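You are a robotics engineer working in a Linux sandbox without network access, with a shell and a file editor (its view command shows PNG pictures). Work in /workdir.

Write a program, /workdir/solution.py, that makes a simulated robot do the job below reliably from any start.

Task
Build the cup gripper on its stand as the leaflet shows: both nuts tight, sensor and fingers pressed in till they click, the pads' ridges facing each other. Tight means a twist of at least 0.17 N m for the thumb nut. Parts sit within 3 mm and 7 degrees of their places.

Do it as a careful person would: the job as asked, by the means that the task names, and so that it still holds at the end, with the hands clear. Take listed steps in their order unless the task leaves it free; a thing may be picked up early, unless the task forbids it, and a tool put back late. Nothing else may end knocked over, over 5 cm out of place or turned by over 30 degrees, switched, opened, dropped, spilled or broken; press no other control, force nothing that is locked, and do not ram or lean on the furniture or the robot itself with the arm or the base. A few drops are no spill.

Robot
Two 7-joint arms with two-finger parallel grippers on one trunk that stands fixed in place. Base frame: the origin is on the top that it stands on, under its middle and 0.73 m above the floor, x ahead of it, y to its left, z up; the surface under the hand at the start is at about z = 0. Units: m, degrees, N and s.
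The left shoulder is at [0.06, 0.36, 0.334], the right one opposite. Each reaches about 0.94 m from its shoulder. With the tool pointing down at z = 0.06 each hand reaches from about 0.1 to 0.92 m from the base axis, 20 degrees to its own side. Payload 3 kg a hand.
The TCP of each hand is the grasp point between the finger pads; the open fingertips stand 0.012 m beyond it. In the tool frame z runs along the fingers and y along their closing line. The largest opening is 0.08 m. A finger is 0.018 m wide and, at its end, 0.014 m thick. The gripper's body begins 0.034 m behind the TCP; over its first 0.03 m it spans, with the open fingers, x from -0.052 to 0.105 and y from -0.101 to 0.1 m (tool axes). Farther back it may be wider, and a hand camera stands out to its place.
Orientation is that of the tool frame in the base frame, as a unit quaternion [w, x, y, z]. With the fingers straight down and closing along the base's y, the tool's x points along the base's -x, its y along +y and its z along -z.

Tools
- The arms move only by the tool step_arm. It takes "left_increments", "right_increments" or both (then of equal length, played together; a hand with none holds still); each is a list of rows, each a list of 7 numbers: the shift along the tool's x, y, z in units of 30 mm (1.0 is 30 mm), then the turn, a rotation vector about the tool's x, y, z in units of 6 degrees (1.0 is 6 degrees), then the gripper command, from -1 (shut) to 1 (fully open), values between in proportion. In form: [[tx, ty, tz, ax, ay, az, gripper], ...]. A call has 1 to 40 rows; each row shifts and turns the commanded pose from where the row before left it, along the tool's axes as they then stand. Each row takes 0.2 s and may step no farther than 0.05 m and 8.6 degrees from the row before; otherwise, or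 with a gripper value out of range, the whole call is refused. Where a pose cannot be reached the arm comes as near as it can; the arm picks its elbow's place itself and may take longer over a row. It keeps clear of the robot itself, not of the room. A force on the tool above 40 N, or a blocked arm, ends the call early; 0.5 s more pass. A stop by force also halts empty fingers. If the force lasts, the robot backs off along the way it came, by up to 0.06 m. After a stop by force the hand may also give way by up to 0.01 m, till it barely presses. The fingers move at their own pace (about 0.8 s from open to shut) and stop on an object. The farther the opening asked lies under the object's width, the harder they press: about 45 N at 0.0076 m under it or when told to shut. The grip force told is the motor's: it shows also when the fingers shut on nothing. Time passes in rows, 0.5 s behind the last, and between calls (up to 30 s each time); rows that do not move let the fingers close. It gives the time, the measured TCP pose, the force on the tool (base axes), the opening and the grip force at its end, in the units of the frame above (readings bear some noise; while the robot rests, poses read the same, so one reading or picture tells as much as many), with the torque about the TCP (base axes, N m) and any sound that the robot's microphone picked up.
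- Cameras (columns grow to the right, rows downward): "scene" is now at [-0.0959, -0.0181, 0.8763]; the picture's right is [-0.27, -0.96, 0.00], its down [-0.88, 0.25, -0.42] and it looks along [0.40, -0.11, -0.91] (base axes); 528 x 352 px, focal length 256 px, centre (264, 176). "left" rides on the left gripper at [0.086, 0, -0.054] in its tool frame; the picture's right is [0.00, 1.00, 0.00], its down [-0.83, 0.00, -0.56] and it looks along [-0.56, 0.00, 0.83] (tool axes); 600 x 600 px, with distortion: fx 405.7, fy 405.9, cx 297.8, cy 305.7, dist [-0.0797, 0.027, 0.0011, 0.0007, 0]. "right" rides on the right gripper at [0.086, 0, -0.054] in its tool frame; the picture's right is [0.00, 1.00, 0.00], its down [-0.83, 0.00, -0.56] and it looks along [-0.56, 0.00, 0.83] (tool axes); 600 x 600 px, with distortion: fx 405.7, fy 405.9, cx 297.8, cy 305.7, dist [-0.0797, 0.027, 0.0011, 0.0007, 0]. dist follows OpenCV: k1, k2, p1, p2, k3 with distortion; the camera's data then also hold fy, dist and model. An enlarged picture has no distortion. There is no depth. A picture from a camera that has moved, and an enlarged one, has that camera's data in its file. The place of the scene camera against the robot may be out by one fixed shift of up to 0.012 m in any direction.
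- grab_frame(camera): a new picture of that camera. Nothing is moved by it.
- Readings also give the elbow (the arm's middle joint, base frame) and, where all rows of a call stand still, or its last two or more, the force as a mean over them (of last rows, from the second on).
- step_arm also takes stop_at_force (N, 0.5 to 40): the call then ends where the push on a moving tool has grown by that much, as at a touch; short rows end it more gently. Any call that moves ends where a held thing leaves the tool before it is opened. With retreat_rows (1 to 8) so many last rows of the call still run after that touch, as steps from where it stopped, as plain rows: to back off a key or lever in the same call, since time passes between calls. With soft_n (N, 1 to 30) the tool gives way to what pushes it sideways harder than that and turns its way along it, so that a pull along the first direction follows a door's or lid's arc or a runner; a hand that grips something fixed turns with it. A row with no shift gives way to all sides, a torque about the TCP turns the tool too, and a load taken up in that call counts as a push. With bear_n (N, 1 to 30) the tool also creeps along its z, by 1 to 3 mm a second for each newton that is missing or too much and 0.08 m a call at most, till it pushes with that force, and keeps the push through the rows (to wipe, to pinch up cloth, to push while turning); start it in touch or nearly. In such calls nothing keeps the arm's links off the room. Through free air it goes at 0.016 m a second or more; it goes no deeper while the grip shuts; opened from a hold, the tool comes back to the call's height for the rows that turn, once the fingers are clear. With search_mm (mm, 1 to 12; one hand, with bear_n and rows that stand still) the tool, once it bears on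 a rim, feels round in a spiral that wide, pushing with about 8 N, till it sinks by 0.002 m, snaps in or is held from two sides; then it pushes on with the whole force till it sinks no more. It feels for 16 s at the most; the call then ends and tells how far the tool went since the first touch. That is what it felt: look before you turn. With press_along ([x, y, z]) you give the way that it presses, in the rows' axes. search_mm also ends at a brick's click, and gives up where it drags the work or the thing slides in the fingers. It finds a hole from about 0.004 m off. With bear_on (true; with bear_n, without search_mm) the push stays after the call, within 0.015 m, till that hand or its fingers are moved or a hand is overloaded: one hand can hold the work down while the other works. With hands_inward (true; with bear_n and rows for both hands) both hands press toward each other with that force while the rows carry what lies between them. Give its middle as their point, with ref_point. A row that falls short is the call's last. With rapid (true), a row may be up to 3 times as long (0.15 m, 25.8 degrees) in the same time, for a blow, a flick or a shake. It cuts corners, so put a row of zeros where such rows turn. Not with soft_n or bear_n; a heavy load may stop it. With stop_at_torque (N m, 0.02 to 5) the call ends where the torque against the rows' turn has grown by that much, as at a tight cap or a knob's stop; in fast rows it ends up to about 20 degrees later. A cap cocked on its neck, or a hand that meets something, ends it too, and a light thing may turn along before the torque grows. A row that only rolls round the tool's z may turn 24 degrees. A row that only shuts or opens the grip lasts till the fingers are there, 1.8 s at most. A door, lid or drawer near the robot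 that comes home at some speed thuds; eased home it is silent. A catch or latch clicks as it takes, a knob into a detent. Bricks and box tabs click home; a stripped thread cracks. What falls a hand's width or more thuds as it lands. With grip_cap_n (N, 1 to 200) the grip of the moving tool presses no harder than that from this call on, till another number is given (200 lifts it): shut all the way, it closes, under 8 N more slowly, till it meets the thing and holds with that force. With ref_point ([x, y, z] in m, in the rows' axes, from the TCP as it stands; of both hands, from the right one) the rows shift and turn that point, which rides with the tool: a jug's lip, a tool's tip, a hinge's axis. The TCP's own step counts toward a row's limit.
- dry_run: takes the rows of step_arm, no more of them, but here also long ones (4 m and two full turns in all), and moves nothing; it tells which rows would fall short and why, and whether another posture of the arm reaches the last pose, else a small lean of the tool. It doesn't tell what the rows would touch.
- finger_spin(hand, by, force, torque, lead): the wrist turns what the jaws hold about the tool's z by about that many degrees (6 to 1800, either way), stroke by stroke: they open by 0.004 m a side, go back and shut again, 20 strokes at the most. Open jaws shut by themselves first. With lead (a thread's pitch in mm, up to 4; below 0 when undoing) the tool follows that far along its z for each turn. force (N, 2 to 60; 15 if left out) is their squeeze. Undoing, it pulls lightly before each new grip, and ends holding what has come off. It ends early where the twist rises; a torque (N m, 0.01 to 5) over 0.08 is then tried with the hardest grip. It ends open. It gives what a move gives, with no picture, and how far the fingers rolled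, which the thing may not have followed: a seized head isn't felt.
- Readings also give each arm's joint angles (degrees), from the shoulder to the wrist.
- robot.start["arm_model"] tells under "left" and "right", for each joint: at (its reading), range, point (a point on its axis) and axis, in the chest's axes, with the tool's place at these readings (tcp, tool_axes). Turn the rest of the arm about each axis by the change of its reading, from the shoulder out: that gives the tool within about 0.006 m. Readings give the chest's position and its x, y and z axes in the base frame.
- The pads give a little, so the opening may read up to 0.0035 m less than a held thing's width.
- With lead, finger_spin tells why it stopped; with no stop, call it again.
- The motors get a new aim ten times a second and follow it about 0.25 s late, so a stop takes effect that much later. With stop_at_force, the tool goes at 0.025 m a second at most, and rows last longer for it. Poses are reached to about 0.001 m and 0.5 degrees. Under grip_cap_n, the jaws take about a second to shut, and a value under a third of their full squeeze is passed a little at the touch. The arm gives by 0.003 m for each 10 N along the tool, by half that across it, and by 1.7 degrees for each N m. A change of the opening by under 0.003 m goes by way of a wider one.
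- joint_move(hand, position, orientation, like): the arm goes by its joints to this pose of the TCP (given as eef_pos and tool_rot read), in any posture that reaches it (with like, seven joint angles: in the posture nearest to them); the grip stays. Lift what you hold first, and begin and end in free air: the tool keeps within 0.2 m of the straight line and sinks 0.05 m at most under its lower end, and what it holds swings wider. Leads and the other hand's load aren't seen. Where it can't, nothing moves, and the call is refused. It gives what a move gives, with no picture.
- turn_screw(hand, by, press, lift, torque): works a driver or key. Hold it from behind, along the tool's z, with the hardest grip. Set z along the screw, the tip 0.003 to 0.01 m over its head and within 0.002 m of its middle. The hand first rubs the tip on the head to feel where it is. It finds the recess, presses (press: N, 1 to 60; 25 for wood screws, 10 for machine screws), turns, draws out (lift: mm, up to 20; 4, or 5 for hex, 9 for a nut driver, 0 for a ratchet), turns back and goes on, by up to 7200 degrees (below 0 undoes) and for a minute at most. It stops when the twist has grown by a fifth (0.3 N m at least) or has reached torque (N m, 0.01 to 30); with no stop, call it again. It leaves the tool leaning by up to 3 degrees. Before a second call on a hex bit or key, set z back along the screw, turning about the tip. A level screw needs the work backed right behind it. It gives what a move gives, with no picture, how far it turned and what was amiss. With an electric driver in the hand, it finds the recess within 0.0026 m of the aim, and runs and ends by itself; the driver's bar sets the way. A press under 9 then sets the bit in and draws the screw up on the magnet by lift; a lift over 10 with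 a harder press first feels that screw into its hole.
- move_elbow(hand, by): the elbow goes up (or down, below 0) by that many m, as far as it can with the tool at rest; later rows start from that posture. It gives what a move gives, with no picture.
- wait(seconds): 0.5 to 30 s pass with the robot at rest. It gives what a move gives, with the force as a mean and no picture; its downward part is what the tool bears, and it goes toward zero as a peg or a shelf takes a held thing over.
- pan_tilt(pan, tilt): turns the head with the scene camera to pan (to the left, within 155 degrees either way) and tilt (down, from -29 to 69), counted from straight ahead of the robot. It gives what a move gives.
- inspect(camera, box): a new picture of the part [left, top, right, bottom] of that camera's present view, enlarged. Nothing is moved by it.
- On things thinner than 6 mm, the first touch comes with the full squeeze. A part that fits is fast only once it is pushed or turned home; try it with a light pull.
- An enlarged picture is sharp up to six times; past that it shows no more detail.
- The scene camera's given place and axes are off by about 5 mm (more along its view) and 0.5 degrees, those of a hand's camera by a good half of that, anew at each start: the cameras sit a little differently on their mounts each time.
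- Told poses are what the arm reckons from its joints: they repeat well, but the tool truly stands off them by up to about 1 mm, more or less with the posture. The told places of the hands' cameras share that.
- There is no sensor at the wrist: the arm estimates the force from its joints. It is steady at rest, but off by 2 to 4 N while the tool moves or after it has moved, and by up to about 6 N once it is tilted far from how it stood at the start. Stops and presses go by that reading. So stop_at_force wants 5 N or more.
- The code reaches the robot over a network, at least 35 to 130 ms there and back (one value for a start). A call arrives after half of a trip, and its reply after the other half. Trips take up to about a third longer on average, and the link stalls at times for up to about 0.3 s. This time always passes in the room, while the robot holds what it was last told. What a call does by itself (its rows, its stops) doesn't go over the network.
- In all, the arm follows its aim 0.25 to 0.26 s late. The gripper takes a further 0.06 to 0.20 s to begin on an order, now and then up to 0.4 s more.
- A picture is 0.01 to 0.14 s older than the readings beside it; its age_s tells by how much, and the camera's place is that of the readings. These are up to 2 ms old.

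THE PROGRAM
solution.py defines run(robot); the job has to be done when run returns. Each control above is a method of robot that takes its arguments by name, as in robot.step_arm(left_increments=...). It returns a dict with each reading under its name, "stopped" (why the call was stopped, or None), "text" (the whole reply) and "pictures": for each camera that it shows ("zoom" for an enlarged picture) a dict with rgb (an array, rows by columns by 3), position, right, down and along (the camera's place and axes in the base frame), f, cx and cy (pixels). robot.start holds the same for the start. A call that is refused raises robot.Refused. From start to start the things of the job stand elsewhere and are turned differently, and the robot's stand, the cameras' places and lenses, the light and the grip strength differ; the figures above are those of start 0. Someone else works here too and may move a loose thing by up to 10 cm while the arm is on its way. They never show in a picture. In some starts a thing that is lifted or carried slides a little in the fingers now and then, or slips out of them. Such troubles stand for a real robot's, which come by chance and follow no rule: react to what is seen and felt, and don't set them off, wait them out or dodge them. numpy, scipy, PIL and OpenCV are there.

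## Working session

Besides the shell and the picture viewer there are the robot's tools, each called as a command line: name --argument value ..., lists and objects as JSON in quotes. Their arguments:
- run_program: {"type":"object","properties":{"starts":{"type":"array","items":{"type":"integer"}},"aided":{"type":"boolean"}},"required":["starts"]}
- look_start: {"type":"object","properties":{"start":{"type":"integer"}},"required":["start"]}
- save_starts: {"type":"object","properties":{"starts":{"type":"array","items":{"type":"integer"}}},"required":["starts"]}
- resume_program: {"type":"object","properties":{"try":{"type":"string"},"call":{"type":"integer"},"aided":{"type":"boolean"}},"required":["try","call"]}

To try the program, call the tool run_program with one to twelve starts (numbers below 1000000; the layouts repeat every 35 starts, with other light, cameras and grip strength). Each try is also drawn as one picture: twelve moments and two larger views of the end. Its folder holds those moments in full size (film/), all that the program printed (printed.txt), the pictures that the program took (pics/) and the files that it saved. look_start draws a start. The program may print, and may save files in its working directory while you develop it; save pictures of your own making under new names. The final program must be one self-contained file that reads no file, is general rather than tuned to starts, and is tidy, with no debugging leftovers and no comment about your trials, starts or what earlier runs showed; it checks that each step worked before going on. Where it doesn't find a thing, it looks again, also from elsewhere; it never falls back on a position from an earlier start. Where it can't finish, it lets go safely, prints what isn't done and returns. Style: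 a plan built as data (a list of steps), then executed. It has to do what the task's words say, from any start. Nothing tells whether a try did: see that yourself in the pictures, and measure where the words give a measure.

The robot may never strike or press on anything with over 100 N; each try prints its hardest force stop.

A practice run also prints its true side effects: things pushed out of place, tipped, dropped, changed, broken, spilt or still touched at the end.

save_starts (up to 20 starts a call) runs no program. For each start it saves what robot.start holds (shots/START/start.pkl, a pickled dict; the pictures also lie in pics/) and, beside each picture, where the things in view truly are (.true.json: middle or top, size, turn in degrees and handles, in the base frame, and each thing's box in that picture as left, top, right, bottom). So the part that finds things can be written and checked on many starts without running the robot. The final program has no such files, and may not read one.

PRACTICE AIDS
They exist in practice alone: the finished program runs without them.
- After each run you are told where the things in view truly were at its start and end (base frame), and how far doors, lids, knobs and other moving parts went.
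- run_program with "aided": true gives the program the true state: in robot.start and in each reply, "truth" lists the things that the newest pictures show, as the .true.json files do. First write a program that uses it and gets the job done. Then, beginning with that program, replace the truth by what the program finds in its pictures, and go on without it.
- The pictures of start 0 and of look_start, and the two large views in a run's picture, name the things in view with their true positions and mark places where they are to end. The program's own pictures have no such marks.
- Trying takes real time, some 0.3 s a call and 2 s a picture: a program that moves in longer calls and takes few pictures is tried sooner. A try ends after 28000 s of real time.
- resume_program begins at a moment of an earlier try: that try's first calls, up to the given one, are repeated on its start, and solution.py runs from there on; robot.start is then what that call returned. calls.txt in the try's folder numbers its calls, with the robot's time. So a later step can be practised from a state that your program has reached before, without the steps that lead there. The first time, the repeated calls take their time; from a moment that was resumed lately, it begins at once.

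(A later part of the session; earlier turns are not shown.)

View /workdir/v/a.png

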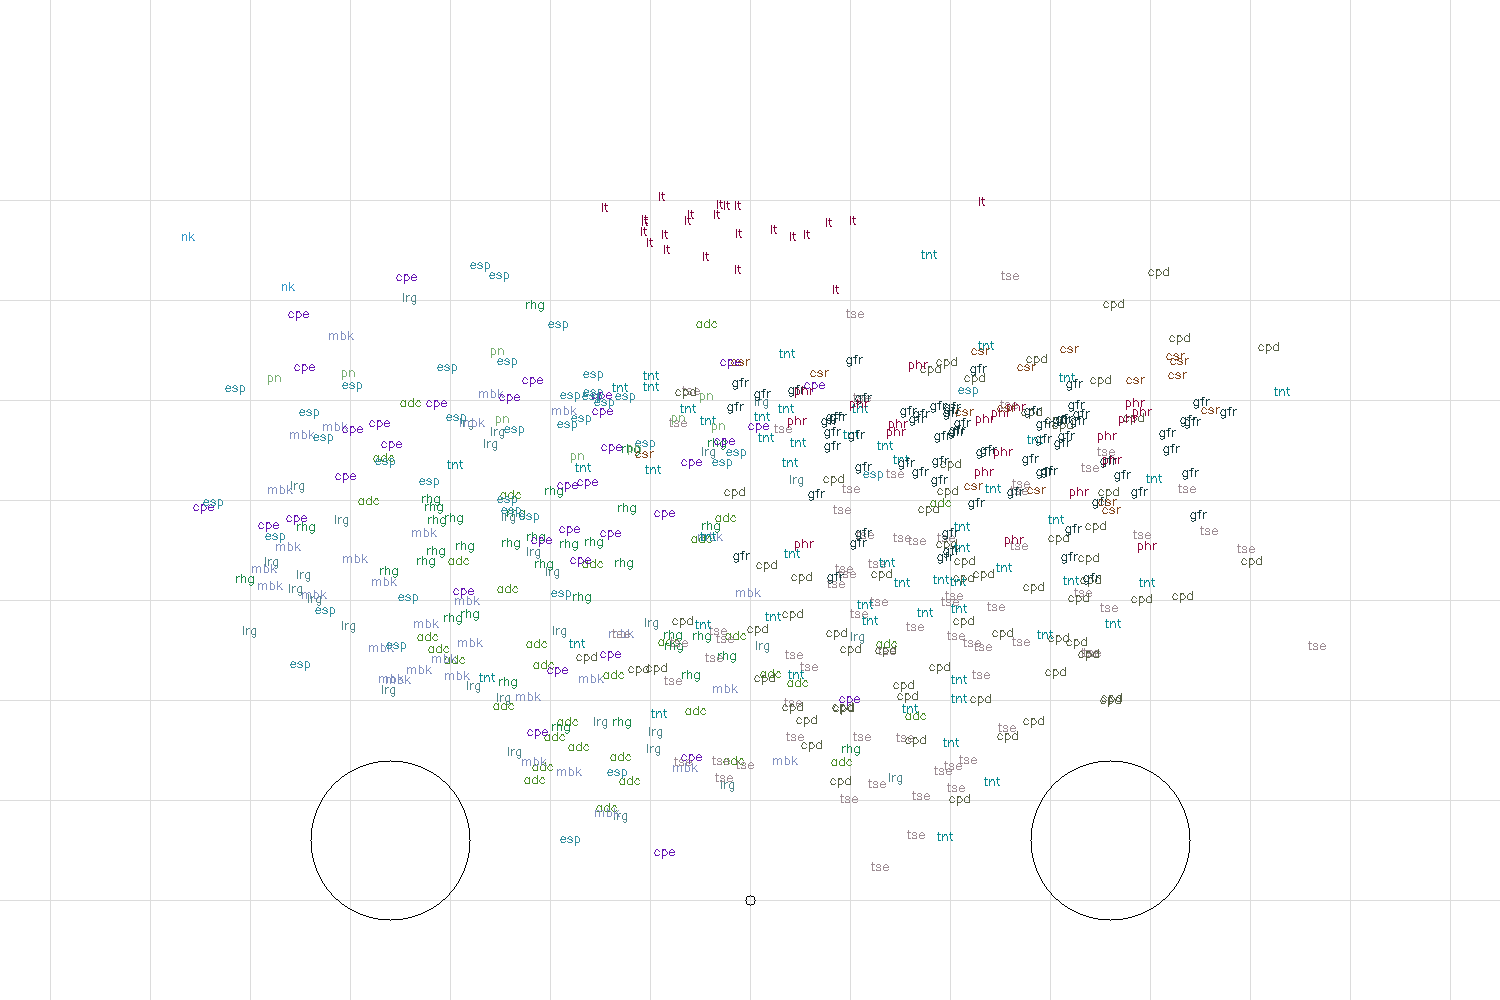

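```bash
cd /workdir; cat > t_lay2.py <<'EOF'
import json
for s in range(35):
    seen={}
    for c in ('scene','left','right'):
        for t in json.load(open(f'shots/{s}/pics/000_{c}.true.json'))['things']:
            seen[(t['name'],tuple(t['centre']))]=t
    for k,t in seen.items():
        if k[0]=='cup sensor' or t['tilt']: print(s,t['name'],t['centre'],t['size'],t['yaw'],t['tilt'],t['foot_top_z'])
EOF
python3 t_lay2.py
cat > solution.py <<'EOF'
import numpy as np, cv2, time
from scipy.spatial.transform import Rotation as Rot
def q2R(q): return Rot.from_quat([q[1],q[2],q[3],q[0]]).as_matrix()
def R2q(R):
    q=Rot.from_matrix(R).as_quat(); return [q[3],q[0],q[1],q[2]]
def down(yaw):
    return Rot.from_euler('z',yaw,degrees=True).as_matrix()@np.diag([-1.,1,-1])
def run(robot):
    r=robot.start
    t=time.time()
    r=robot.step_arm(left_increments=[[0,0,-0.3,0,0,0,1]]*3)
    print(time.time()-t, r['text'], r['pictures'].keys(), r.keys()); t=time.time()
    r=robot.joint_move(hand='left',position=[0.3,0.2,0.2],orientation=R2q(down(0)))
    print(time.time()-t, r['text'], r['pictures'].keys()); t=time.time()
    r=robot.dry_run(left_increments=[[0,0,1,0,0,0,1],[3,0,0,0,0,10,1],[30,0,0,0,0,10,1]])
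    print(time.time()-t, r['text'], r.keys()); t=time.time()
    r=robot.grab_frame(camera='left')
    print(time.time()-t, r['text'], r.keys()); t=time.time()
    r=robot.inspect(camera='left',box=[250,50,350,150])
    print(time.time()-t, r['text'], r.keys()); t=time.time()
    r=robot.inspect(camera='left',box=[0,0,600,600])
    print(time.time()-t, r['text'], r.keys()); t=time.time()
    print({k:(v if k!='rgb' else v.shape) for k,v in r['pictures']['zoom'].items()})
    r=robot.inspect(camera='left',box=[200,300,400,400])
    print({k:(v if k!='rgb' else v.shape) for k,v in r['pictures']['zoom'].items()})
    r=robot.pan_tilt(pan=0,tilt=65)
    print(time.time()-t, r['text'], r['pictures'].keys()); t=time.time()
    r=robot.wait(seconds=0.5)
    print(time.time()-t, r['text'], r['pictures'].keys()); t=time.time()
    r=robot.step_arm(left_increments=[[0,0,0,0,0,0,-1]])
    print(time.time()-t, r['text'], r['pictures'].keys()); t=time.time()
    r=robot.grab_frame(camera='left')
EOF
```

```text
1 cup sensor [0.411, -0.213, 0.016] [0.014, 0.014, 0.032] -99.0 0 [0.0, 0.032]
2 cup sensor [0.395, -0.347, 0.016] [0.014, 0.014, 0.032] -116.0 0 [0.0, 0.032]
4 cup sensor [0.546, -0.22, 0.016] [0.014, 0.014, 0.032] 1.0 0 [0.0, 0.032]
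5 cup sensor [0.53, -0.266, 0.016] [0.014, 0.014, 0.032] 98.0 0 [0.0, 0.032]
6 cup sensor [0.548, -0.309, 0.016] [0.014, 0.014, 0.032] 103.0 0 [0.0, 0.032]
7 cup sensor [0.487, -0.45, 0.016] [0.014, 0.014, 0.032] 119.0 0 [0.0, 0.032]
10 cup sensor [0.541, -0.415, 0.016] [0.014, 0.014, 0.032] 17.0 0 [0.0, 0.032]
11 cup sensor [0.387, -0.351, 0.016] [0.014, 0.014, 0.032] -28.0 0 [0.0, 0.032]
13 cup sensor [0.407, -0.276, 0.016] [0.014, 0.014, 0.032] -118.0 0 [0.0, 0.032]
15 cup sensor [0.443, 0.116, 0.016] [0.014, 0.014, 0.032] 146.0 0 [0.0, 0.032]
17 cup sensor [0.524, -0.059, 0.026] [0.014, 0.014, 0.032] -91.0 0 [0.01, 0.042]
18 cup sensor [0.485, -0.204, 0.007] [0.014, 0.014, 0.032] 78.0 90 [-0.001, 0.015]
20 cup sensor [0.536, -0.419, 0.007] [0.014, 0.014, 0.032] -106.0 90 [-0.003, 0.017]
25 cup sensor [0.522, -0.417, 0.016] [0.014, 0.014, 0.032] 85.0 0 [0.0, 0.032]
26 cup sensor [0.489, -0.246, 0.016] [0.014, 0.014, 0.032] -133.0 0 [0.0, 0.032]
29 cup sensor [0.517, -0.375, 0.016] [0.014, 0.014, 0.032] -148.0 0 [0.0, 0.032]
30 cup sensor [0.535, 0.02, 0.016] [0.014, 0.014, 0.032] -126.0 0 [0.0, 0.032]
```

run_program --starts '[0]'

```text
start 0: the program ran to its end; ended at 8 s after 11 calls; force stops 0; side effects: none; picture: runs/004_start0/film.png
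truly, at the start (base frame, m): adapter disc middle [0.175, 0.194, 0.006], turned 123.0 degrees; light ring middle [0.119, -0.137, 0.005], turned -163.0 degrees; motor block middle [0.263, 0.143, 0.024], turned -89.0 degrees; rail housing middle [0.371, 0.05, 0.009], turned -68.0 degrees; cover plate middle [0.368, 0.192, 0.005], turned -87.0 degrees; toothed slide middle [0.348, -0.486, 0.011], turned 99.0 degrees; end stop middle [0.454, 0.116, 0.011], turned -168.0 degrees; toothed slide middle [0.254, -0.212, 0.011], turned -82.0 degrees; end stop middle [0.495, 0.157, 0.011], turned -41.0 degrees; cup pad middle [0.317, -0.329, 0.017], turned 147.0 degrees; thumb nut middle [0.451, -0.126, 0.008], turned 8.0 degrees; gripper finger middle [0.426, -0.29, 0.048], turned -80.0 degrees; thumb nut middle [0.488, -0.027, 0.008], turned -160.0 degrees; gripper finger middle [0.448, -0.412, 0.048], turned -80.0 degrees; leaflet middle [0.662, -0.052, 0.133], turned -95.0 degrees; parts holder middle [0.437, -0.351, 0.012], turned -80.0 degrees
truly, at the end (base frame, m): adapter disc middle [0.175, 0.194, 0.006], turned 123.0 degrees; light ring middle [0.119, -0.137, 0.005], turned -163.0 degrees; motor block middle [0.263, 0.143, 0.024], turned -89.0 degrees; rail housing middle [0.371, 0.05, 0.009], turned -68.0 degrees; cover plate middle [0.368, 0.192, 0.005], turned -87.0 degrees; pinion middle [0.383, 0.296, 0.005], turned 166.0 degrees; toothed slide middle [0.348, -0.486, 0.011], turned 99.0 degrees; end stop middle [0.454, 0.116, 0.011], turned -168.0 degrees; toothed slide middle [0.254, -0.212, 0.011], turned -82.0 degrees; end stop middle [0.495, 0.157, 0.011], turned -41.0 degrees; cup pad middle [0.317, -0.329, 0.017], turned 147.0 degrees; thumb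 nut middle [0.451, -0.126, 0.008], turned 8.0 degrees; gripper finger middle [0.426, -0.29, 0.048], turned -80.0 degrees; thumb nut middle [0.488, -0.027, 0.008], turned -160.0 degrees; gripper finger middle [0.448, -0.412, 0.048], turned -80.0 degrees; parts holder middle [0.437, -0.351, 0.012], turned -80.0 degrees
.2002, 0.2001]
left_tool_rot: [0.001, 0.002, 1.0, 0.001]
left_contact_force: [-0.3, 1.3, 1.0]
left_ft_torque: [-0.06, 0.05, 0.11]
left_width: 0.08
left_gripper_force: 0.1
left_joint angles: [-22.6, -69.2, 67.1, 168.2, 63.4, 74.1, -11.4]
left_elbow: [-0.1729, 0.1809, 0.4759]
right_eef_pos: [0.382, -0.4354, 0.3497]
right_tool_rot: [0.001, -0.001, 1.0, 0.0]
right_contact_force: [-0.3, 0.2, -0.3]
right_ft_torque: [-0.12, -0.06, 0.07]
right_width: 0.08
right_gripper_force: 0.0
right_joint angles: [-12.8, -40.8, -0.4, 153.3, -0.2, 67.5, -13.0]
right_elbow: [-0.0801, -0.329, 0.627]
chest position: [0.0001, -0.0, 0.334]
chest axes: [[1.0, 0.0, 0.0], [0.0, 1.0, 0.0], [0.0, 0.0, 1.0]]
head pan, tilt: [0.0, 64.9] dict_keys([])
1.6412262916564941 time: 6.7
left_eef_pos: [0.3005, 0.2002, 0.2001]
left_tool_rot: [0.001, 0.002, 1.0, 0.001]
left_contact_force: [-0.3, 0.9, 1.1]
left_mean force: [-0.38, 1.12, 1.26]
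left_ft_torque: [-0.03, 0.12, 0.07]
left_width: 0.08
left_gripper_force: 0.0
left_joint angles: [-22.6, -69.2, 67.1, 168.2, 63.4, 74.1, -11.4]
left_elbow: [-0.1729, 0.1809, 0.4759]
right_eef_pos: [0.382, -0.4354, 0.3497]
right_tool_rot: [0.001, -0.001, 1.0, 0.0]
right_contact_force: [-0.5, 0.2, -0.3]
right_mean force: [-0.52, 0.21, -0.35]
right_ft_torque: [-0.08, -0.04, 0.06]
right_width: 0.08
right_gripper_force: 0.1
right_joint angles: [-12.8, -40.8, -0.4, 153.3, -0.2, 67.5, -13.0]
right_elbow: [-0.0801, -0.329, 0.627]
chest position: [0.0001, -0.0, 0.334]
chest axes: [[1.0, 0.0, 0.0], [0.0, 1.0, 0.0], [0.0, 0.0, 1.0]]
head pan, tilt: [0.0, 64.9] dict_keys([])
1.4867639541625977 time: 8.2
left_eef_pos: [0.3004, 0.2002, 0.2001]
left_tool_rot: [0.001, 0.002, 1.0, 0.001]
left_contact_force: [-0.2, 0.8, 1.1]
left_mean force: [-0.22, 0.99, 1.11]
left_ft_torque: [-0.07, 0.15, 0.09]
left_width: 0.0
left_gripper_force: 23.9
left_joint angles: [-22.6, -69.2, 67.1, 168.2, 63.4, 74.1, -11.4]
left_elbow: [-0.1729, 0.1809, 0.4759]
right_eef_pos: [0.382, -0.4354, 0.3497]
right_tool_rot: [0.001, -0.001, 1.0, 0.0]
right_contact_force: [-0.6, 0.3, -0.4]
right_mean force: [-0.52, 0.33, -0.41]
right_ft_torque: [-0.13, -0.04, 0.04]
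right_width: 0.08
right_gripper_force: 0.1
right_joint angles: [-12.8, -40.8, -0.4, 153.3, -0.2, 67.5, -13.0]
right_elbow: [-0.0801, -0.329, 0.627]
left joints allow a turn about the tool's z of: [290.0, -130.0]
chest position: [0.0001, -0.0, 0.334]
chest axes: [[1.0, 0.0, 0.0], [0.0, 1.0, 0.0], [0.0, 0.0, 1.0]]
head pan, tilt: [0.0, 64.9] dict_keys([])
```

```bash
cd /workdir; grep -v -E "^(right_|chest|head)" runs/004_start0/printed.txt | cut -c1-420 | head -60; ls runs/004_start0/pics
```

```text
1.2150416374206543 time: 1.2
left_eef_pos: [0.5518, 0.0108, 0.373]
left_tool_rot: [0.0, 0.0, 1.0, 0.0]
left_contact_force: [-1.6, 1.1, 0.6]
left_ft_torque: [-0.1, -0.13, -0.05]
left_width: 0.08
left_gripper_force: 0.1
left_joint angles: [31.0, 8.2, 4.7, 102.1, -0.7, 69.8, 35.9]
left_elbow: [0.1648, 0.2891, 0.6352]
left joints allow a turn about the tool's z of: [240.0, -80.0]
2.9648454189300537 time: 4.1
left_eef_pos: [0.3006, 0.2002, 0.2004]
left_tool_rot: [0.001, 0.001, 1.0, 0.0]
left_contact_force: [-1.5, 1.4, 1.1]
left_ft_torque: [-0.15, -0.31, 0.14]
left_width: 0.08
left_gripper_force: 0.0
left_joint angles: [-22.7, -69.2, 67.0, 168.2, 63.4, 74.1, -11.5]
left_elbow: [-0.1729, 0.1799, 0.476]
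0.6851541996002197 left hand would fall short: row 2, 3 (row 2: joint 2, 4 at its end (1 is at the shoulder); short by 0.045 m and 29.0 degrees; another posture of the arm reaches the last pose) dict_keys(['stopped', 'text', 'left hand would fall short', 'pictures'])
1.5273029804229736 taken dict_keys(['stopped', 'text', 'taken', 'pictures'])
1.115135908126831 5.64 times; it has an f, cx and cy of its own dict_keys(['stopped', 'text', '5.64 times; it has an f, cx and cy of its own', 'pictures'])
1.391974687576294 0.94 times; it has an f, cx and cy of its own dict_keys(['stopped', 'text', '0.94 times; it has an f, cx and cy of its own', 'pictures'])
{'position': array([0.2148, 0.2004, 0.2546]), 'right': array([0.0016, 1.    , 0.0016]), 'down': array([ 0.8255, -0.0022,  0.5644]), 'along': array([ 5.644e-01,  3.000e-04, -8.255e-01]), 'f': 381.6, 'cx': 298.4, 'cy': 305.9, 'age_s': 0.037, 'rgb': (600, 600, 3)}
{'position': array([0.2148, 0.2003, 0.2546]), 'right': array([0.0017, 1.    , 0.0017]), 'down': array([ 0.8255, -0.0023,  0.5644]), 'along': array([ 5.644e-01,  4.000e-04, -8.255e-01]), 'f': 1206.9, 'cx': 293.4, 'cy': 167.1, 'age_s': 0.04, 'rgb': (600, 600, 3)}
2.3131370544433594 time: 5.6
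left_eef_pos: [0.3004, 0.2002, 0.2001]
left_tool_rot: [0.001, 0.002, 1.0, 0.001]
left_contact_force: [-0.3, 1.3, 1.0]
left_ft_torque: [-0.06, 0.05, 0.11]
left_width: 0.08
left_gripper_force: 0.1
left_joint angles: [-22.6, -69.2, 67.1, 168.2, 63.4, 74.1, -11.4]
left_elbow: [-0.1729, 0.1809, 0.4759]
1.6412262916564941 time: 6.7
left_eef_pos: [0.3005, 0.2002, 0.2001]
left_tool_rot: [0.001, 0.002, 1.0, 0.001]
left_contact_force: [-0.3, 0.9, 1.1]
left_mean force: [-0.38, 1.12, 1.26]
left_ft_torque: [-0.03, 0.12, 0.07]
left_width: 0.08
left_gripper_force: 0.0
left_joint angles: [-22.6, -69.2, 67.1, 168.2, 63.4, 74.1, -11.4]
left_elbow: [-0.1729, 0.1809, 0.4759]
1.4867639541625977 time: 8.2
left_eef_pos: [0.3004, 0.2002, 0.2001]
left_tool_rot: [0.001, 0.002, 1.0, 0.001]
left_contact_force: [-0.2, 0.8, 1.1]
left_mean force: [-0.22, 0.99, 1.11]
left_ft_torque: [-0.07, 0.15, 0.09]
left_width: 0.0
left_gripper_force: 23.9
left_joint angles: [-22.6, -69.2, 67.1, 168.2, 63.4, 74.1, -11.4]
left_elbow: [-0.1729, 0.1809, 0.4759]
left joints allow a turn about the tool's z of: [290.0, -130.0]
000_left.json
000_left.png
000_right.json
000_right.png
000_scene.json
000_scene.png
004_left.json
004_left.png
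005_zoom.json
005_zoom.png
006_zoom.json
006_zoom.png
007_zoom.json
007_zoom.png
012_left.json
012_left.png
```

```bash
cd /workdir; mkdir -p src
cat > src/kin0.py <<'EOF'
import numpy as np, cv2, time, pickle
from scipy.spatial.transform import Rotation as Rot
def q2R(q): return Rot.from_quat([q[1],q[2],q[3],q[0]]).as_matrix()
def R2q(R):
    q=Rot.from_matrix(R).as_quat(); return [float(q[3]),float(q[0]),float(q[1]),float(q[2])]
def Rz(a): return Rot.from_euler('z',a,degrees=True).as_matrix()
def Ry(a): return Rot.from_euler('y',a,degrees=True).as_matrix()
def down(yaw,tilt=0): return Rz(yaw)@np.diag([-1.,1,-1])@Ry(tilt)
class Kin:
    def __init__(s,m):
        s.at=np.array(m['at']); s.rng=np.array(m['range']); s.pt=np.array(m['point'])+[0,0,.334]; s.ax=np.array(m['axis'])
        s.ax/=np.linalg.norm(s.ax,axis=1)[:,None]
        s.tcp=np.array(m['tcp'])+[0,0,.334]; s.R0=np.array(m['tool_axes']).T
    def fk(s,q):
        R=np.eye(3); t=np.zeros(3); P=[];A=[]
        for i in range(7):
            P.append(R@s.pt[i]+t); A.append(R@s.ax[i])
            r=cv2.Rodrigues(s.ax[i]*np.radians(q[i]-s.at[i]))[0]
            t=t+R@(s.pt[i]-r@s.pt[i]); R=R@r
        return R@s.tcp+t,R@s.R0,np.array(P),np.array(A)
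    def ik(s,p,R,q0):
        q=np.array(q0,float); lo,hi=s.rng[:,0]+4,s.rng[:,1]-4
        for it in range(80):
            tp,tR,P,A=s.fk(q)
            e=np.r_[p-tp,0.3*cv2.Rodrigues(R@tR.T)[0].ravel()]
            J=np.r_[np.cross(A,tp-P).T,0.3*A.T]
            Ji=J.T@np.linalg.inv(J@J.T+1e-4*np.eye(6))
            g=np.zeros(7); g[2]=-0.3*np.radians(q[2]) if it<50 else 0
            dq=np.degrees(Ji@e+(np.eye(7)-Ji@J)@g)
            q=np.clip(q+dq*min(1,15/(abs(dq).max()+1e-9)),lo,hi)
        return q,np.linalg.norm(e)
CAM=np.array([.086,0,-.054]); ALONG=np.array([-.5622,0,.827])
def view(robot,K,hand,target,dist,yaw,tilt,half):
    R=down(yaw,tilt); p=np.array(target)-R@(CAM+dist*ALONG)
    base=np.array([.06,.36 if hand=='left' else -.36])
    a=np.degrees(np.arctan2(*(p[:2]-base)[::-1])); sg=-1 if hand=='left' else 1
    q,e=K[hand].ik(p,R,[sg*a,0,0,120,0,60,0])
    print(hand,np.round(p,3),np.round(q),round(e,4))
    try: r=robot.joint_move(hand=hand,position=p.tolist(),orientation=R2q(R),like=q.tolist())
    except robot.Refused as ex:
        print('refused',ex); return
    print('   ',r[hand+'_joint angles'],r['stopped'])
    robot.wait(seconds=0.5)
    return robot.inspect(camera=hand,box=[298-half,306-half,298+half,306+half])
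EOF
cat src/kin0.py > solution.py; cat >> solution.py <<'EOF'
def run(robot):
    K={h:Kin(robot.start['arm_model'][h]) for h in ('left','right')}
    robot.inspect(camera='scene',box=[220,130,310,190])
    L=[((0.371,0.05,0.015),.30,130),((0.368,0.192,0.01),.26,75),((0.383,0.296,0.01),.24,48),((0.263,0.143,0.04),.24,70),((0.454,0.116,0.02),.24,48)]
    for t,d,h in L:
        view(robot,K,'left',t,d,-40,34.2,h)
        view(robot,K,'left',t,d,-40,-15,h)
    view(robot,K,'left',(0.175,0.194,0.01),.26,-90,34.2,70)
    view(robot,K,'left',(0.4,0.5,0.01),.4,0,0,300)
    L=[((0.348,-0.486,0.015),.26,90),((0.317,-0.329,0.02),.24,48),((0.426,-0.29,0.04),.26,70),((0.451,-0.126,0.01),.24,48),((0.33,-0.13,0.07),.3,140)]
    for t,d,h in L:
        view(robot,K,'right',t,d,30,34.2,h)
        view(robot,K,'right',t,d,30,-15,h)
    view(robot,K,'right',(0.119,-0.137,0.01),.26,90,34.2,70)
    view(robot,K,'right',(0.4,-0.5,0.01),.4,0,0,300)
    r=robot.inspect(camera='scene',box=[150,100,400,260])
EOF
```

```text
(no output)
```

run_program --starts '[0]'

```text
start 0: the program crashed; ended at 49 s after 35 calls; force stops 0; side effects: none; picture: runs/005_start0/film.png
truly, at the start (base frame, m): adapter disc middle [0.175, 0.194, 0.006], turned 123.0 degrees; light ring middle [0.119, -0.137, 0.005], turned -163.0 degrees; motor block middle [0.263, 0.143, 0.024], turned -89.0 degrees; rail housing middle [0.371, 0.05, 0.009], turned -68.0 degrees; cover plate middle [0.368, 0.192, 0.005], turned -87.0 degrees; toothed slide middle [0.348, -0.486, 0.011], turned 99.0 degrees; end stop middle [0.454, 0.116, 0.011], turned -168.0 degrees; toothed slide middle [0.254, -0.212, 0.011], turned -82.0 degrees; end stop middle [0.495, 0.157, 0.011], turned -41.0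 degrees; cup pad middle [0.317, -0.329, 0.017], turned 147.0 degrees; thumb nut middle [0.451, -0.126, 0.008], turned 8.0 degrees; gripper finger middle [0.426, -0.29, 0.048], turned -80.0 degrees; thumb nut middle [0.488, -0.027, 0.008], turned -160.0 degrees; gripper finger middle [0.448, -0.412, 0.048], turned -80.0 degrees; leaflet middle [0.662, -0.052, 0.133], turned -95.0 degrees; parts holder middle [0.437, -0.351, 0.012], turned -80.0 degrees
truly, at the end (base frame, m): adapter disc middle [0.175, 0.194, 0.006], turned 123.0 degrees; light ring middle [0.119, -0.137, 0.005], turned -163.0 degrees; motor block middle [0.263, 0.143, 0.024], turned -89.0 degrees; rail housing middle [0.371, 0.05, 0.009], turned -68.0 degrees; cover plate middle [0.368, 0.192, 0.005], turned -87.0 degrees; toothed slide middle [0.348, -0.486, 0.011], turned 99.0 degrees; end stop middle [0.454, 0.116, 0.011], turned -168.0 degrees; toothed slide middle [0.254, -0.212, 0.011], turned -82.0 degrees; end stop middle [0.495, 0.157, 0.011], turned -41.0 degrees; cup pad middle [0.317, -0.329, 0.017], turned 147.0 degrees; thumb nut middle [0.451, -0.126, 0.008], turned 8.0 degrees; gripper finger middle [0.426, -0.29, 0.048], turned -80.0 degrees; thumb nut middle [0.488, -0.027, 0.008], turned -160.0 degrees; gripper finger middle [0.448, -0.412, 0.048], turned -80.0 degrees; parts holder middle [0.437, -0.351, 0.012], turned -80.0 degrees
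left [0.402 0.024 0.222] [ 44.  17.  -0. 111.   2.  86.   3.] 0.0
    [43.7, 16.7, 0.0, 111.2, 2.1, 86.3, 2.7] None
left [0.271 0.134 0.181] [ 49. -38.  -4. 170. -11.  21.  15.] 0.1497
refused it found no way there; nothing moved
left [0.399 0.166 0.177] [ 32.   7.   0. 132.  -5.  74.  -5.] 0.0
    [36.7, 7.3, -4.8, 132.4, -4.0, 74.3, -5.7] None
left [0.292 0.256 0.15 ] [ 24. -95.  11. 170.  17.  65. -22.] 0.3471
    [90.5, -26.9, -50.6, 168.5, 121.6, -24.3, -126.5] None
left [0.414 0.27  0.157] [ 20.   5.   0. 140. -12.  68. -13.] 0.0
    [20.7, 4.8, -1.0, 139.8, -12.0, 68.0, -12.6] None
left [0.318 0.35  0.137] [  2. -95.  23. 170.  36.  69. -52.] 0.3663
    [77.7, -32.0, -66.2, 166.1, 119.8, -25.5, -153.8] None
left [0.294 0.117 0.187] [ 45.  -2.  -0. 142.   3.  73.   3.] 0.0
    [50.8, -1.6, -6.1, 142.3, 2.5, 73.3, 3.1] None
left [0.198 0.197 0.167] [ 51. -95.  -4. 170.  -7.  72.  13.] 0.2913
    [101.1, -28.6, -26.4, 174.0, 130.3, -28.0, -100.0] None
left [0.485 0.09  0.167] [ 34.  25.   0. 108.  -4.  82.  -5.] 0.0
    [33.5, 24.9, 0.2, 107.5, -3.5, 81.7, -4.8] None
left [0.389 0.17  0.147] [ 33.  -8.  -0. 168.  19.   5. -25.] 0.0
    [31.3, -8.3, 2.4, 168.1, 21.0, 5.6, -26.9] None
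left [0.175 0.153 0.177] [ 69. -18.   0. 163. -12.  69. -13.] 0.0
    [70.7, -18.6, -1.6, 162.8, -12.7, 68.6, -12.5] None
left [0.261 0.5   0.287] [-35. -59.  -0. 170.  -0.  67. -35.] 0.022
    [-33.9, -59.1, -1.1, 172.1, -1.0, 66.9, -33.8] None
Traceback (most recent call last):
  File "solution.py", line 53, in run
    view(robot,K,'left',(0.4,0.5,0.01),.4,0,0,300)
    ~~~~^^^^^^^^^^^^^^^^^^^^^^^^^^^^^^^^^^^^^^^^^^
  File "solution.py", line 44, in view
    return robot.inspect(camera=hand,box=[298-half,306-half,298+half,306+half])
           ~~~~~~~~~~~~~^^^^^^^^^^^^^^^^^^^^^^^^^^^^^^^^^^^^^^^^^^^^^^^^^^^^^^^
Refused: -2 is not a number from 0 to 600
```

```bash
cd /workdir; cat > mont.py <<'EOF'
import sys,cv2,numpy as np,glob
# mont.py out cols size gamma files...
out,cols,size,gam=sys.argv[1],int(sys.argv[2]),int(sys.argv[3]),float(sys.argv[4])
ims=[]
for f in sys.argv[5:]:
    im=cv2.imread(f); k=size/max(im.shape[:2]); im=cv2.resize(im,None,fx=k,fy=k,interpolation=cv2.INTER_AREA if k<1 else cv2.INTER_CUBIC)
    im=(255*(im/255.)**gam).astype(np.uint8)
    cv2.putText(im,f.split('/')[-1][:-4],(3,14),0,0.5,(0,255,255),1); ims.append(im)
H=max(i.shape[0] for i in ims); W=max(i.shape[1] for i in ims)
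ims=[cv2.copyMakeBorder(i,0,H-i.shape[0],0,W-i.shape[1],0) for i in ims]
while len(ims)%cols: ims.append(np.zeros_like(ims[0]))
cv2.imwrite(out,np.vstack([np.hstack(ims[i:i+cols]) for i in range(0,len(ims),cols)]))
EOF
python3 mont.py v/a.png 3 600 0.7 $(ls runs/005_start0/pics/*zoom.png | head -12)
```

```text
(no output)
```

View /workdir/v/a.png

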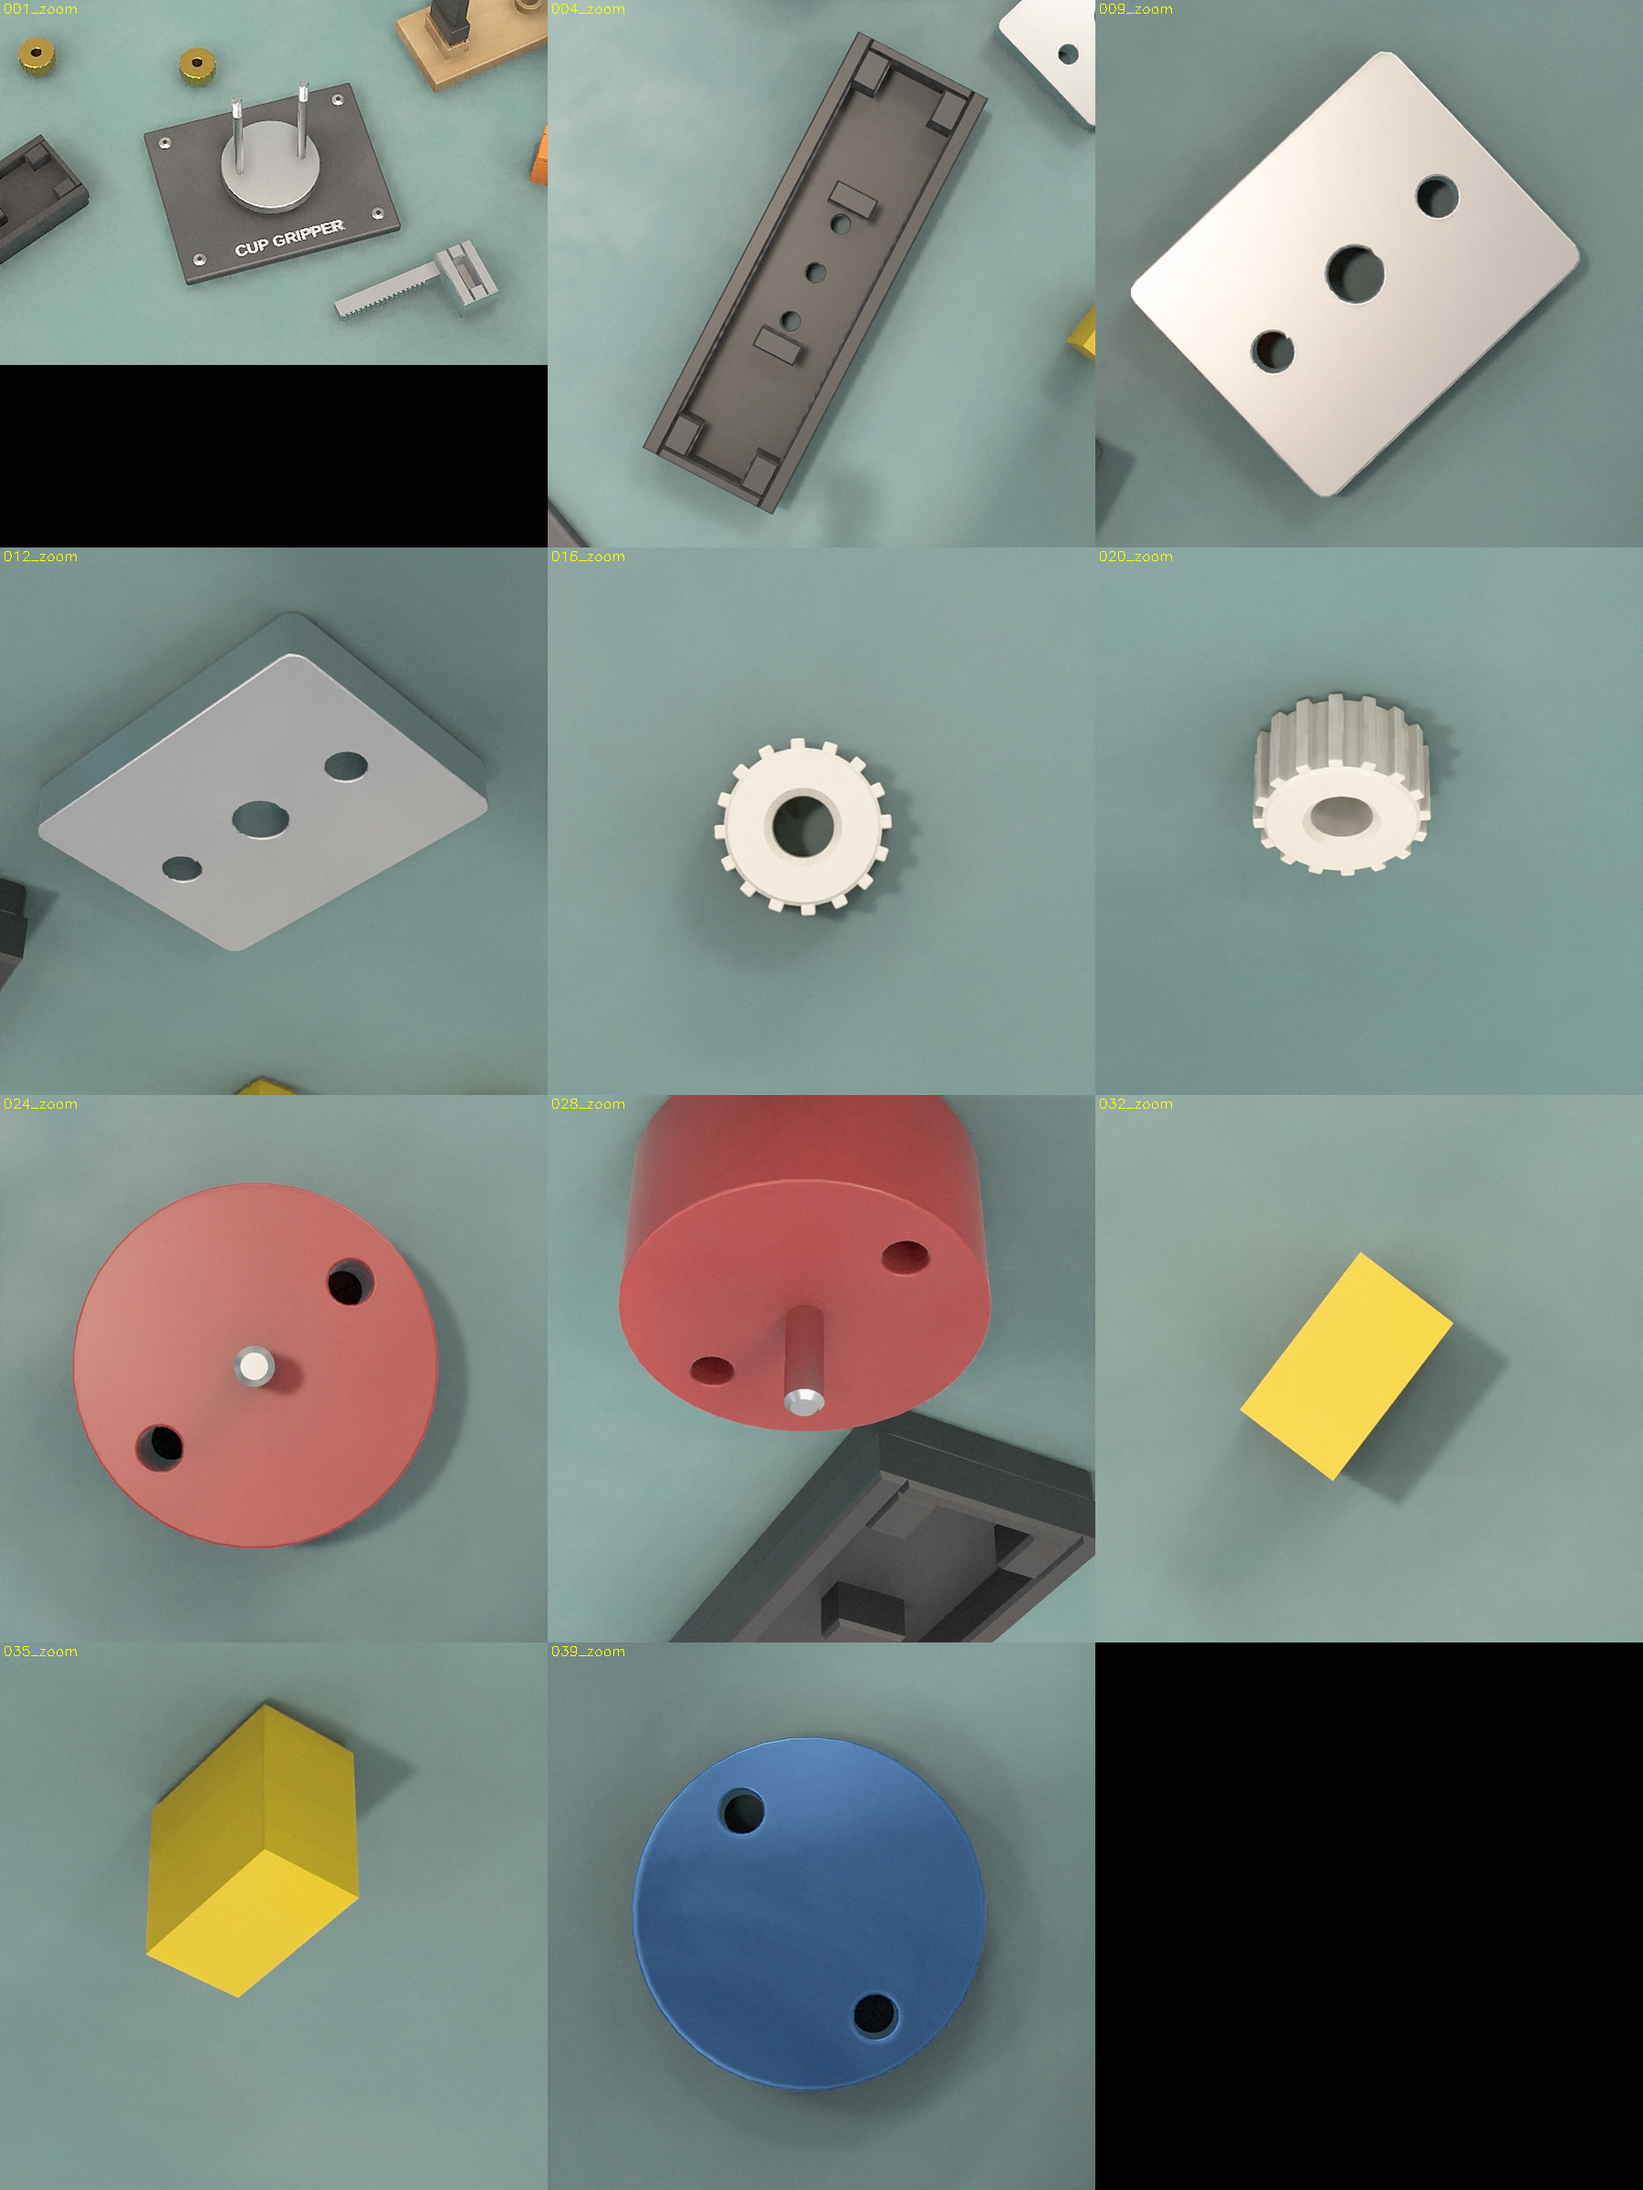

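```bash
cd /workdir; cat src/kin0.py > solution.py; cat >> solution.py <<'EOF'
def run(robot):
    K={h:Kin(robot.start['arm_model'][h]) for h in ('left','right')}
    robot.joint_move(hand='left',position=[.3,.5,.35],orientation=R2q(down(0)))
    if abs(robot.start['left_eef_pos'][1]-0.0112)<0.002:
        L=[((0.348,-0.486,0.015),.26,90),((0.317,-0.329,0.02),.24,48),((0.426,-0.29,0.045),.27,65),((0.451,-0.126,0.01),.24,48),((0.33,-0.13,0.07),.3,140)]
        for t,d,h in L:
            view(robot,K,'right',t,d,30,34.2,h)
            view(robot,K,'right',t,d,20,-5,h)
        view(robot,K,'right',(0.119,-0.137,0.01),.26,90,34.2,70)
        view(robot,K,'right',(0.426,-0.29,0.045),.27,100,-5,65)
        view(robot,K,'right',(0.348,-0.486,0.015),.26,-60,0,90)
        view(robot,K,'right',(0.33,-0.13,0.07),.3,90,0,140)
    else:
        view(robot,K,'right',(0.536,-0.419,0.007),.24,0,34.2,48)
        view(robot,K,'right',(0.536,-0.419,0.007),.24,-16,0,48)
        view(robot,K,'right',(0.536,-0.419,0.007),.24,-90,0,48)
        view(robot,K,'right',(0.536,-0.419,0.007),.24,70,0,48)
EOF
```

```text
(no output)
```

run_program --starts '[0,20]'

```text
start 0: the program ran to its end; ended at 51 s after 41 calls; force stops 0; side effects: none; picture: runs/006_start0/film.png
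truly, at the start (base frame, m): adapter disc middle [0.175, 0.194, 0.006], turned 123.0 degrees; light ring middle [0.119, -0.137, 0.005], turned -163.0 degrees; motor block middle [0.263, 0.143, 0.024], turned -89.0 degrees; rail housing middle [0.371, 0.05, 0.009], turned -68.0 degrees; cover plate middle [0.368, 0.192, 0.005], turned -87.0 degrees; toothed slide middle [0.348, -0.486, 0.011], turned 99.0 degrees; end stop middle [0.454, 0.116, 0.011], turned -168.0 degrees; toothed slide middle [0.254, -0.212, 0.011], turned -82.0 degrees; end stop middle [0.495, 0.157, 0.011], turned -41.0 degrees; cup pad middle [0.317, -0.329, 0.017], turned 147.0 degrees; thumb nut middle [0.451, -0.126, 0.008], turned 8.0 degrees; gripper finger middle [0.426, -0.29, 0.048], turned -80.0 degrees; thumb nut middle [0.488, -0.027, 0.008], turned -160.0 degrees; gripper finger middle [0.448, -0.412, 0.048], turned -80.0 degrees; leaflet middle [0.662, -0.052, 0.133], turned -95.0 degrees; parts holder middle [0.437, -0.351, 0.012], turned -80.0 degrees
truly, at the end (base frame, m): adapter disc middle [0.175, 0.194, 0.006], turned 123.0 degrees; light ring middle [0.119, -0.137, 0.005], turned -163.0 degrees; motor block middle [0.263, 0.143, 0.024], turned -89.0 degrees; rail housing middle [0.371, 0.05, 0.009], turned -68.0 degrees; cover plate middle [0.368, 0.192, 0.005], turned -87.0 degrees; pinion middle [0.383, 0.296, 0.005], turned 166.0 degrees; toothed slide middle [0.348, -0.486, 0.011], turned 99.0 degrees; end stop middle [0.454, 0.116, 0.011], turned -168.0 degrees; toothed slide middle [0.254, -0.212, 0.011], turned -82.0 degrees; end stop middle [0.495, 0.157, 0.011], turned -41.0 degrees; cup pad middle [0.317, -0.329, 0.017], turned 147.0 degrees; thumb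 nut middle [0.451, -0.126, 0.008], turned 8.0 degrees; gripper finger middle [0.426, -0.29, 0.048], turned -80.0 degrees; thumb nut middle [0.488, -0.027, 0.008], turned -160.0 degrees; parts holder middle [0.437, -0.351, 0.012], turned -80.0 degrees; leaflet middle [0.662, -0.052, 0.133], turned -95.0 degrees
right [ 0.383 -0.466  0.182] [ -8.  -5.   0. 148. -22.  67. -24.] 0.0
    [-9.1, -5.1, 1.0, 148.2, -22.2, 66.4, -24.0] None
right [ 0.278 -0.511  0.17 ] [-39. -43.   5. 170.  12.  38. -65.] 0.1453
    [-93.8, -89.7, 77.3, 173.7, 82.1, 92.8, -107.5] None
right [ 0.352 -0.309  0.167] [ 15.  -6.   0. 151.  -9.  68.  -9.] 0.0
    [13.3, -6.0, 1.6, 151.5, -8.9, 67.8, -9.3] None
right [ 0.259 -0.35   0.16 ] [  2. -95.   3. 170.   4.  79. -20.] 0.2851
refused it found no way there; nothing moved
right [ 0.461 -0.27   0.222] [ 16.   5.   0. 127.  -8.  81. -10.] 0.0
    [13.8, 5.3, 2.5, 127.3, -7.8, 80.8, -10.1] None
right [ 0.351 -0.317  0.208] [  8. -40.   0. 170.   2.  39. -14.] 0.072
    [-20.8, -44.8, 38.0, 173.7, 38.7, 45.9, -38.4] None
right [ 0.486 -0.106  0.157] [ 31.  25.  -0. 109.   0.  80.   0.] 0.0
    [30.3, 24.7, 0.4, 109.6, 0.3, 79.9, 0.7] None
right [ 0.393 -0.147  0.15 ] [ 33.  -6.   0. 160.  -3.  21.  15.] 0.0
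    [32.0, -6.2, 0.6, 160.2, -2.6, 21.1, 14.9] None
right [ 0.365 -0.11   0.277] [ 37.  -1.  -0. 126.   4.  89.   6.] 0.0
    [34.3, -1.4, 2.9, 126.6, 4.2, 88.6, 6.2] None
right [ 0.237 -0.164  0.256] [ 50. -56.  -1. 170.  -4.  56.  32.] 0.0696
    [78.9, -62.3, -34.4, 173.8, -37.4, 64.7, 57.2] None
right [ 0.119 -0.096  0.177] [ 81. -11.   0. 155.  -6.  70.  -6.] 0.0
    [78.6, -11.0, 2.3, 155.1, -5.2, 70.0, -6.1] None
right [ 0.44  -0.369  0.208] [  -3.  -17.   -0.  157.    7.   41. -108.] 0.0
    [-2.1, -16.6, -0.6, 157.1, 7.1, 40.9, -108.2] None
right [ 0.318 -0.434  0.176] [-16. -39.   0. 170.   0.  39.  44.] 0.1078
    [-62.1, -57.7, 62.9, 173.9, 59.7, 60.6, 4.4] None
right [ 0.33  -0.213  0.264] [ 29. -40.  -0. 166.  -0.  54. -61.] 0.0
    [28.6, -39.9, 0.0, 165.8, -0.2, 54.2, -61.3] None

start 20: the program ran to its end; ended at 19 s after 13 calls; force stops 0; side effects: none; picture: runs/006_start20/film.png
truly, at the start (base frame, m): adapter disc middle [0.394, -0.179, 0.006], turned 110.0 degrees; light ring middle [0.251, -0.004, 0.005], turned 124.0 degrees; motor block middle [0.36, 0.054, 0.024], turned -148.0 degrees; rail housing middle [0.17, 0.2, 0.009], turned -157.0 degrees; cover plate middle [0.364, 0.151, 0.005], turned -168.0 degrees; toothed slide middle [0.126, -0.183, 0.011], turned -141.0 degrees; end stop middle [0.505, 0.168, 0.011], turned 1.0 degrees; toothed slide middle [0.468, -0.023, 0.011], turned -58.0 degrees; cup pad middle [0.259, -0.297, 0.017], turned 168.0 degrees; thumb nut middle [0.543, -0.028, 0.008], turned -77.0 degrees; gripper finger middle [0.513, -0.315, 0.048], turned -108.0 degrees; gripper finger middle [0.475, -0.433, 0.048], turned -108.0 degrees; cup sensor middle [0.536, -0.419, 0.007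], turned -106.0 degrees; leaflet middle [0.682, 0.038, 0.133], turned -89.0 degrees; parts holder middle [0.494, -0.374, 0.012], turned -108.0 degrees
truly, at the end (base frame, m): adapter disc middle [0.394, -0.179, 0.006], turned 110.0 degrees; light ring middle [0.251, -0.004, 0.005], turned 124.0 degrees; motor block middle [0.36, 0.054, 0.024], turned -148.0 degrees; rail housing middle [0.17, 0.2, 0.009], turned -157.0 degrees; cover plate middle [0.364, 0.151, 0.005], turned -168.0 degrees; toothed slide middle [0.126, -0.183, 0.011], turned -141.0 degrees; end stop middle [0.505, 0.168, 0.011], turned 1.0 degrees; toothed slide middle [0.468, -0.023, 0.011], turned -58.0 degrees; cup pad middle [0.259, -0.297, 0.017], turned 168.0 degrees; thumb nut middle [0.543, -0.028, 0.008], turned -77.0 degrees; gripper finger middle [0.513, -0.315, 0.048], turned -108.0 degrees; gripper finger middle [0.475, -0.433, 0.048], turned -108.0 degrees; cup sensor middle [0.536, -0.419, 0.007], turned -106.0 degrees; parts holder middle [0.494, -0.374, 0.012], turned -108.0 degrees
right [ 0.577 -0.419  0.154] [ -5.  29.   0. 104.  -3.  82.  -4.] 0.0
    [-5.5, 28.6, 0.1, 103.7, -3.0, 81.8, -4.2] None
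right [ 0.489 -0.406  0.151] [ -6.  -0.   0. 150.  -0.  30.  10.] 0.0
    [-5.0, -0.4, -1.1, 150.6, 0.2, 29.6, 9.5] None
right [ 0.536 -0.37   0.151] [ -1.   6.  -0. 142.  -0.  32.  89.] 0.0
    [0.0, 5.9, -1.2, 141.9, 0.3, 32.4, 88.4] None
right [ 0.519 -0.465  0.151] [-13.   5.   0. 143.  -0.  32. -83.] 0.0
    [-16.2, 5.2, 3.3, 143.0, -0.7, 32.0, -82.2] None
```

```bash
cd /workdir; ls -la --time-style=full-iso runs/006_start*/calls.txt runs/006_start*/solution.py; ls runs/006_start0/pics/*zoom.png | wc -l; python3 mont.py v/a.png 3 600 0.65 $(ls runs/006_start0/pics/*zoom.png | head -9);  python3 mont.py v/b.png 3 600 0.65 $(ls runs/006_start0/pics/*zoom.png | tail -4) runs/006_start20/pics/*zoom.png
```

```text
-rw-r--r-- 1 agent agent  707 1970-01-01 00:00:00.000000000 +0000 runs/006_start0/calls.txt
-rw-r--r-- 1 agent agent 3329 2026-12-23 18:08:28.389140982 +0000 runs/006_start0/solution.py
-rw-r--r-- 1 agent agent  221 1970-01-01 00:00:00.000000000 +0000 runs/006_start20/calls.txt
-rw-r--r-- 1 agent agent 3329 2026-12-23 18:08:26.947503521 +0000 runs/006_start20/solution.py
13
```

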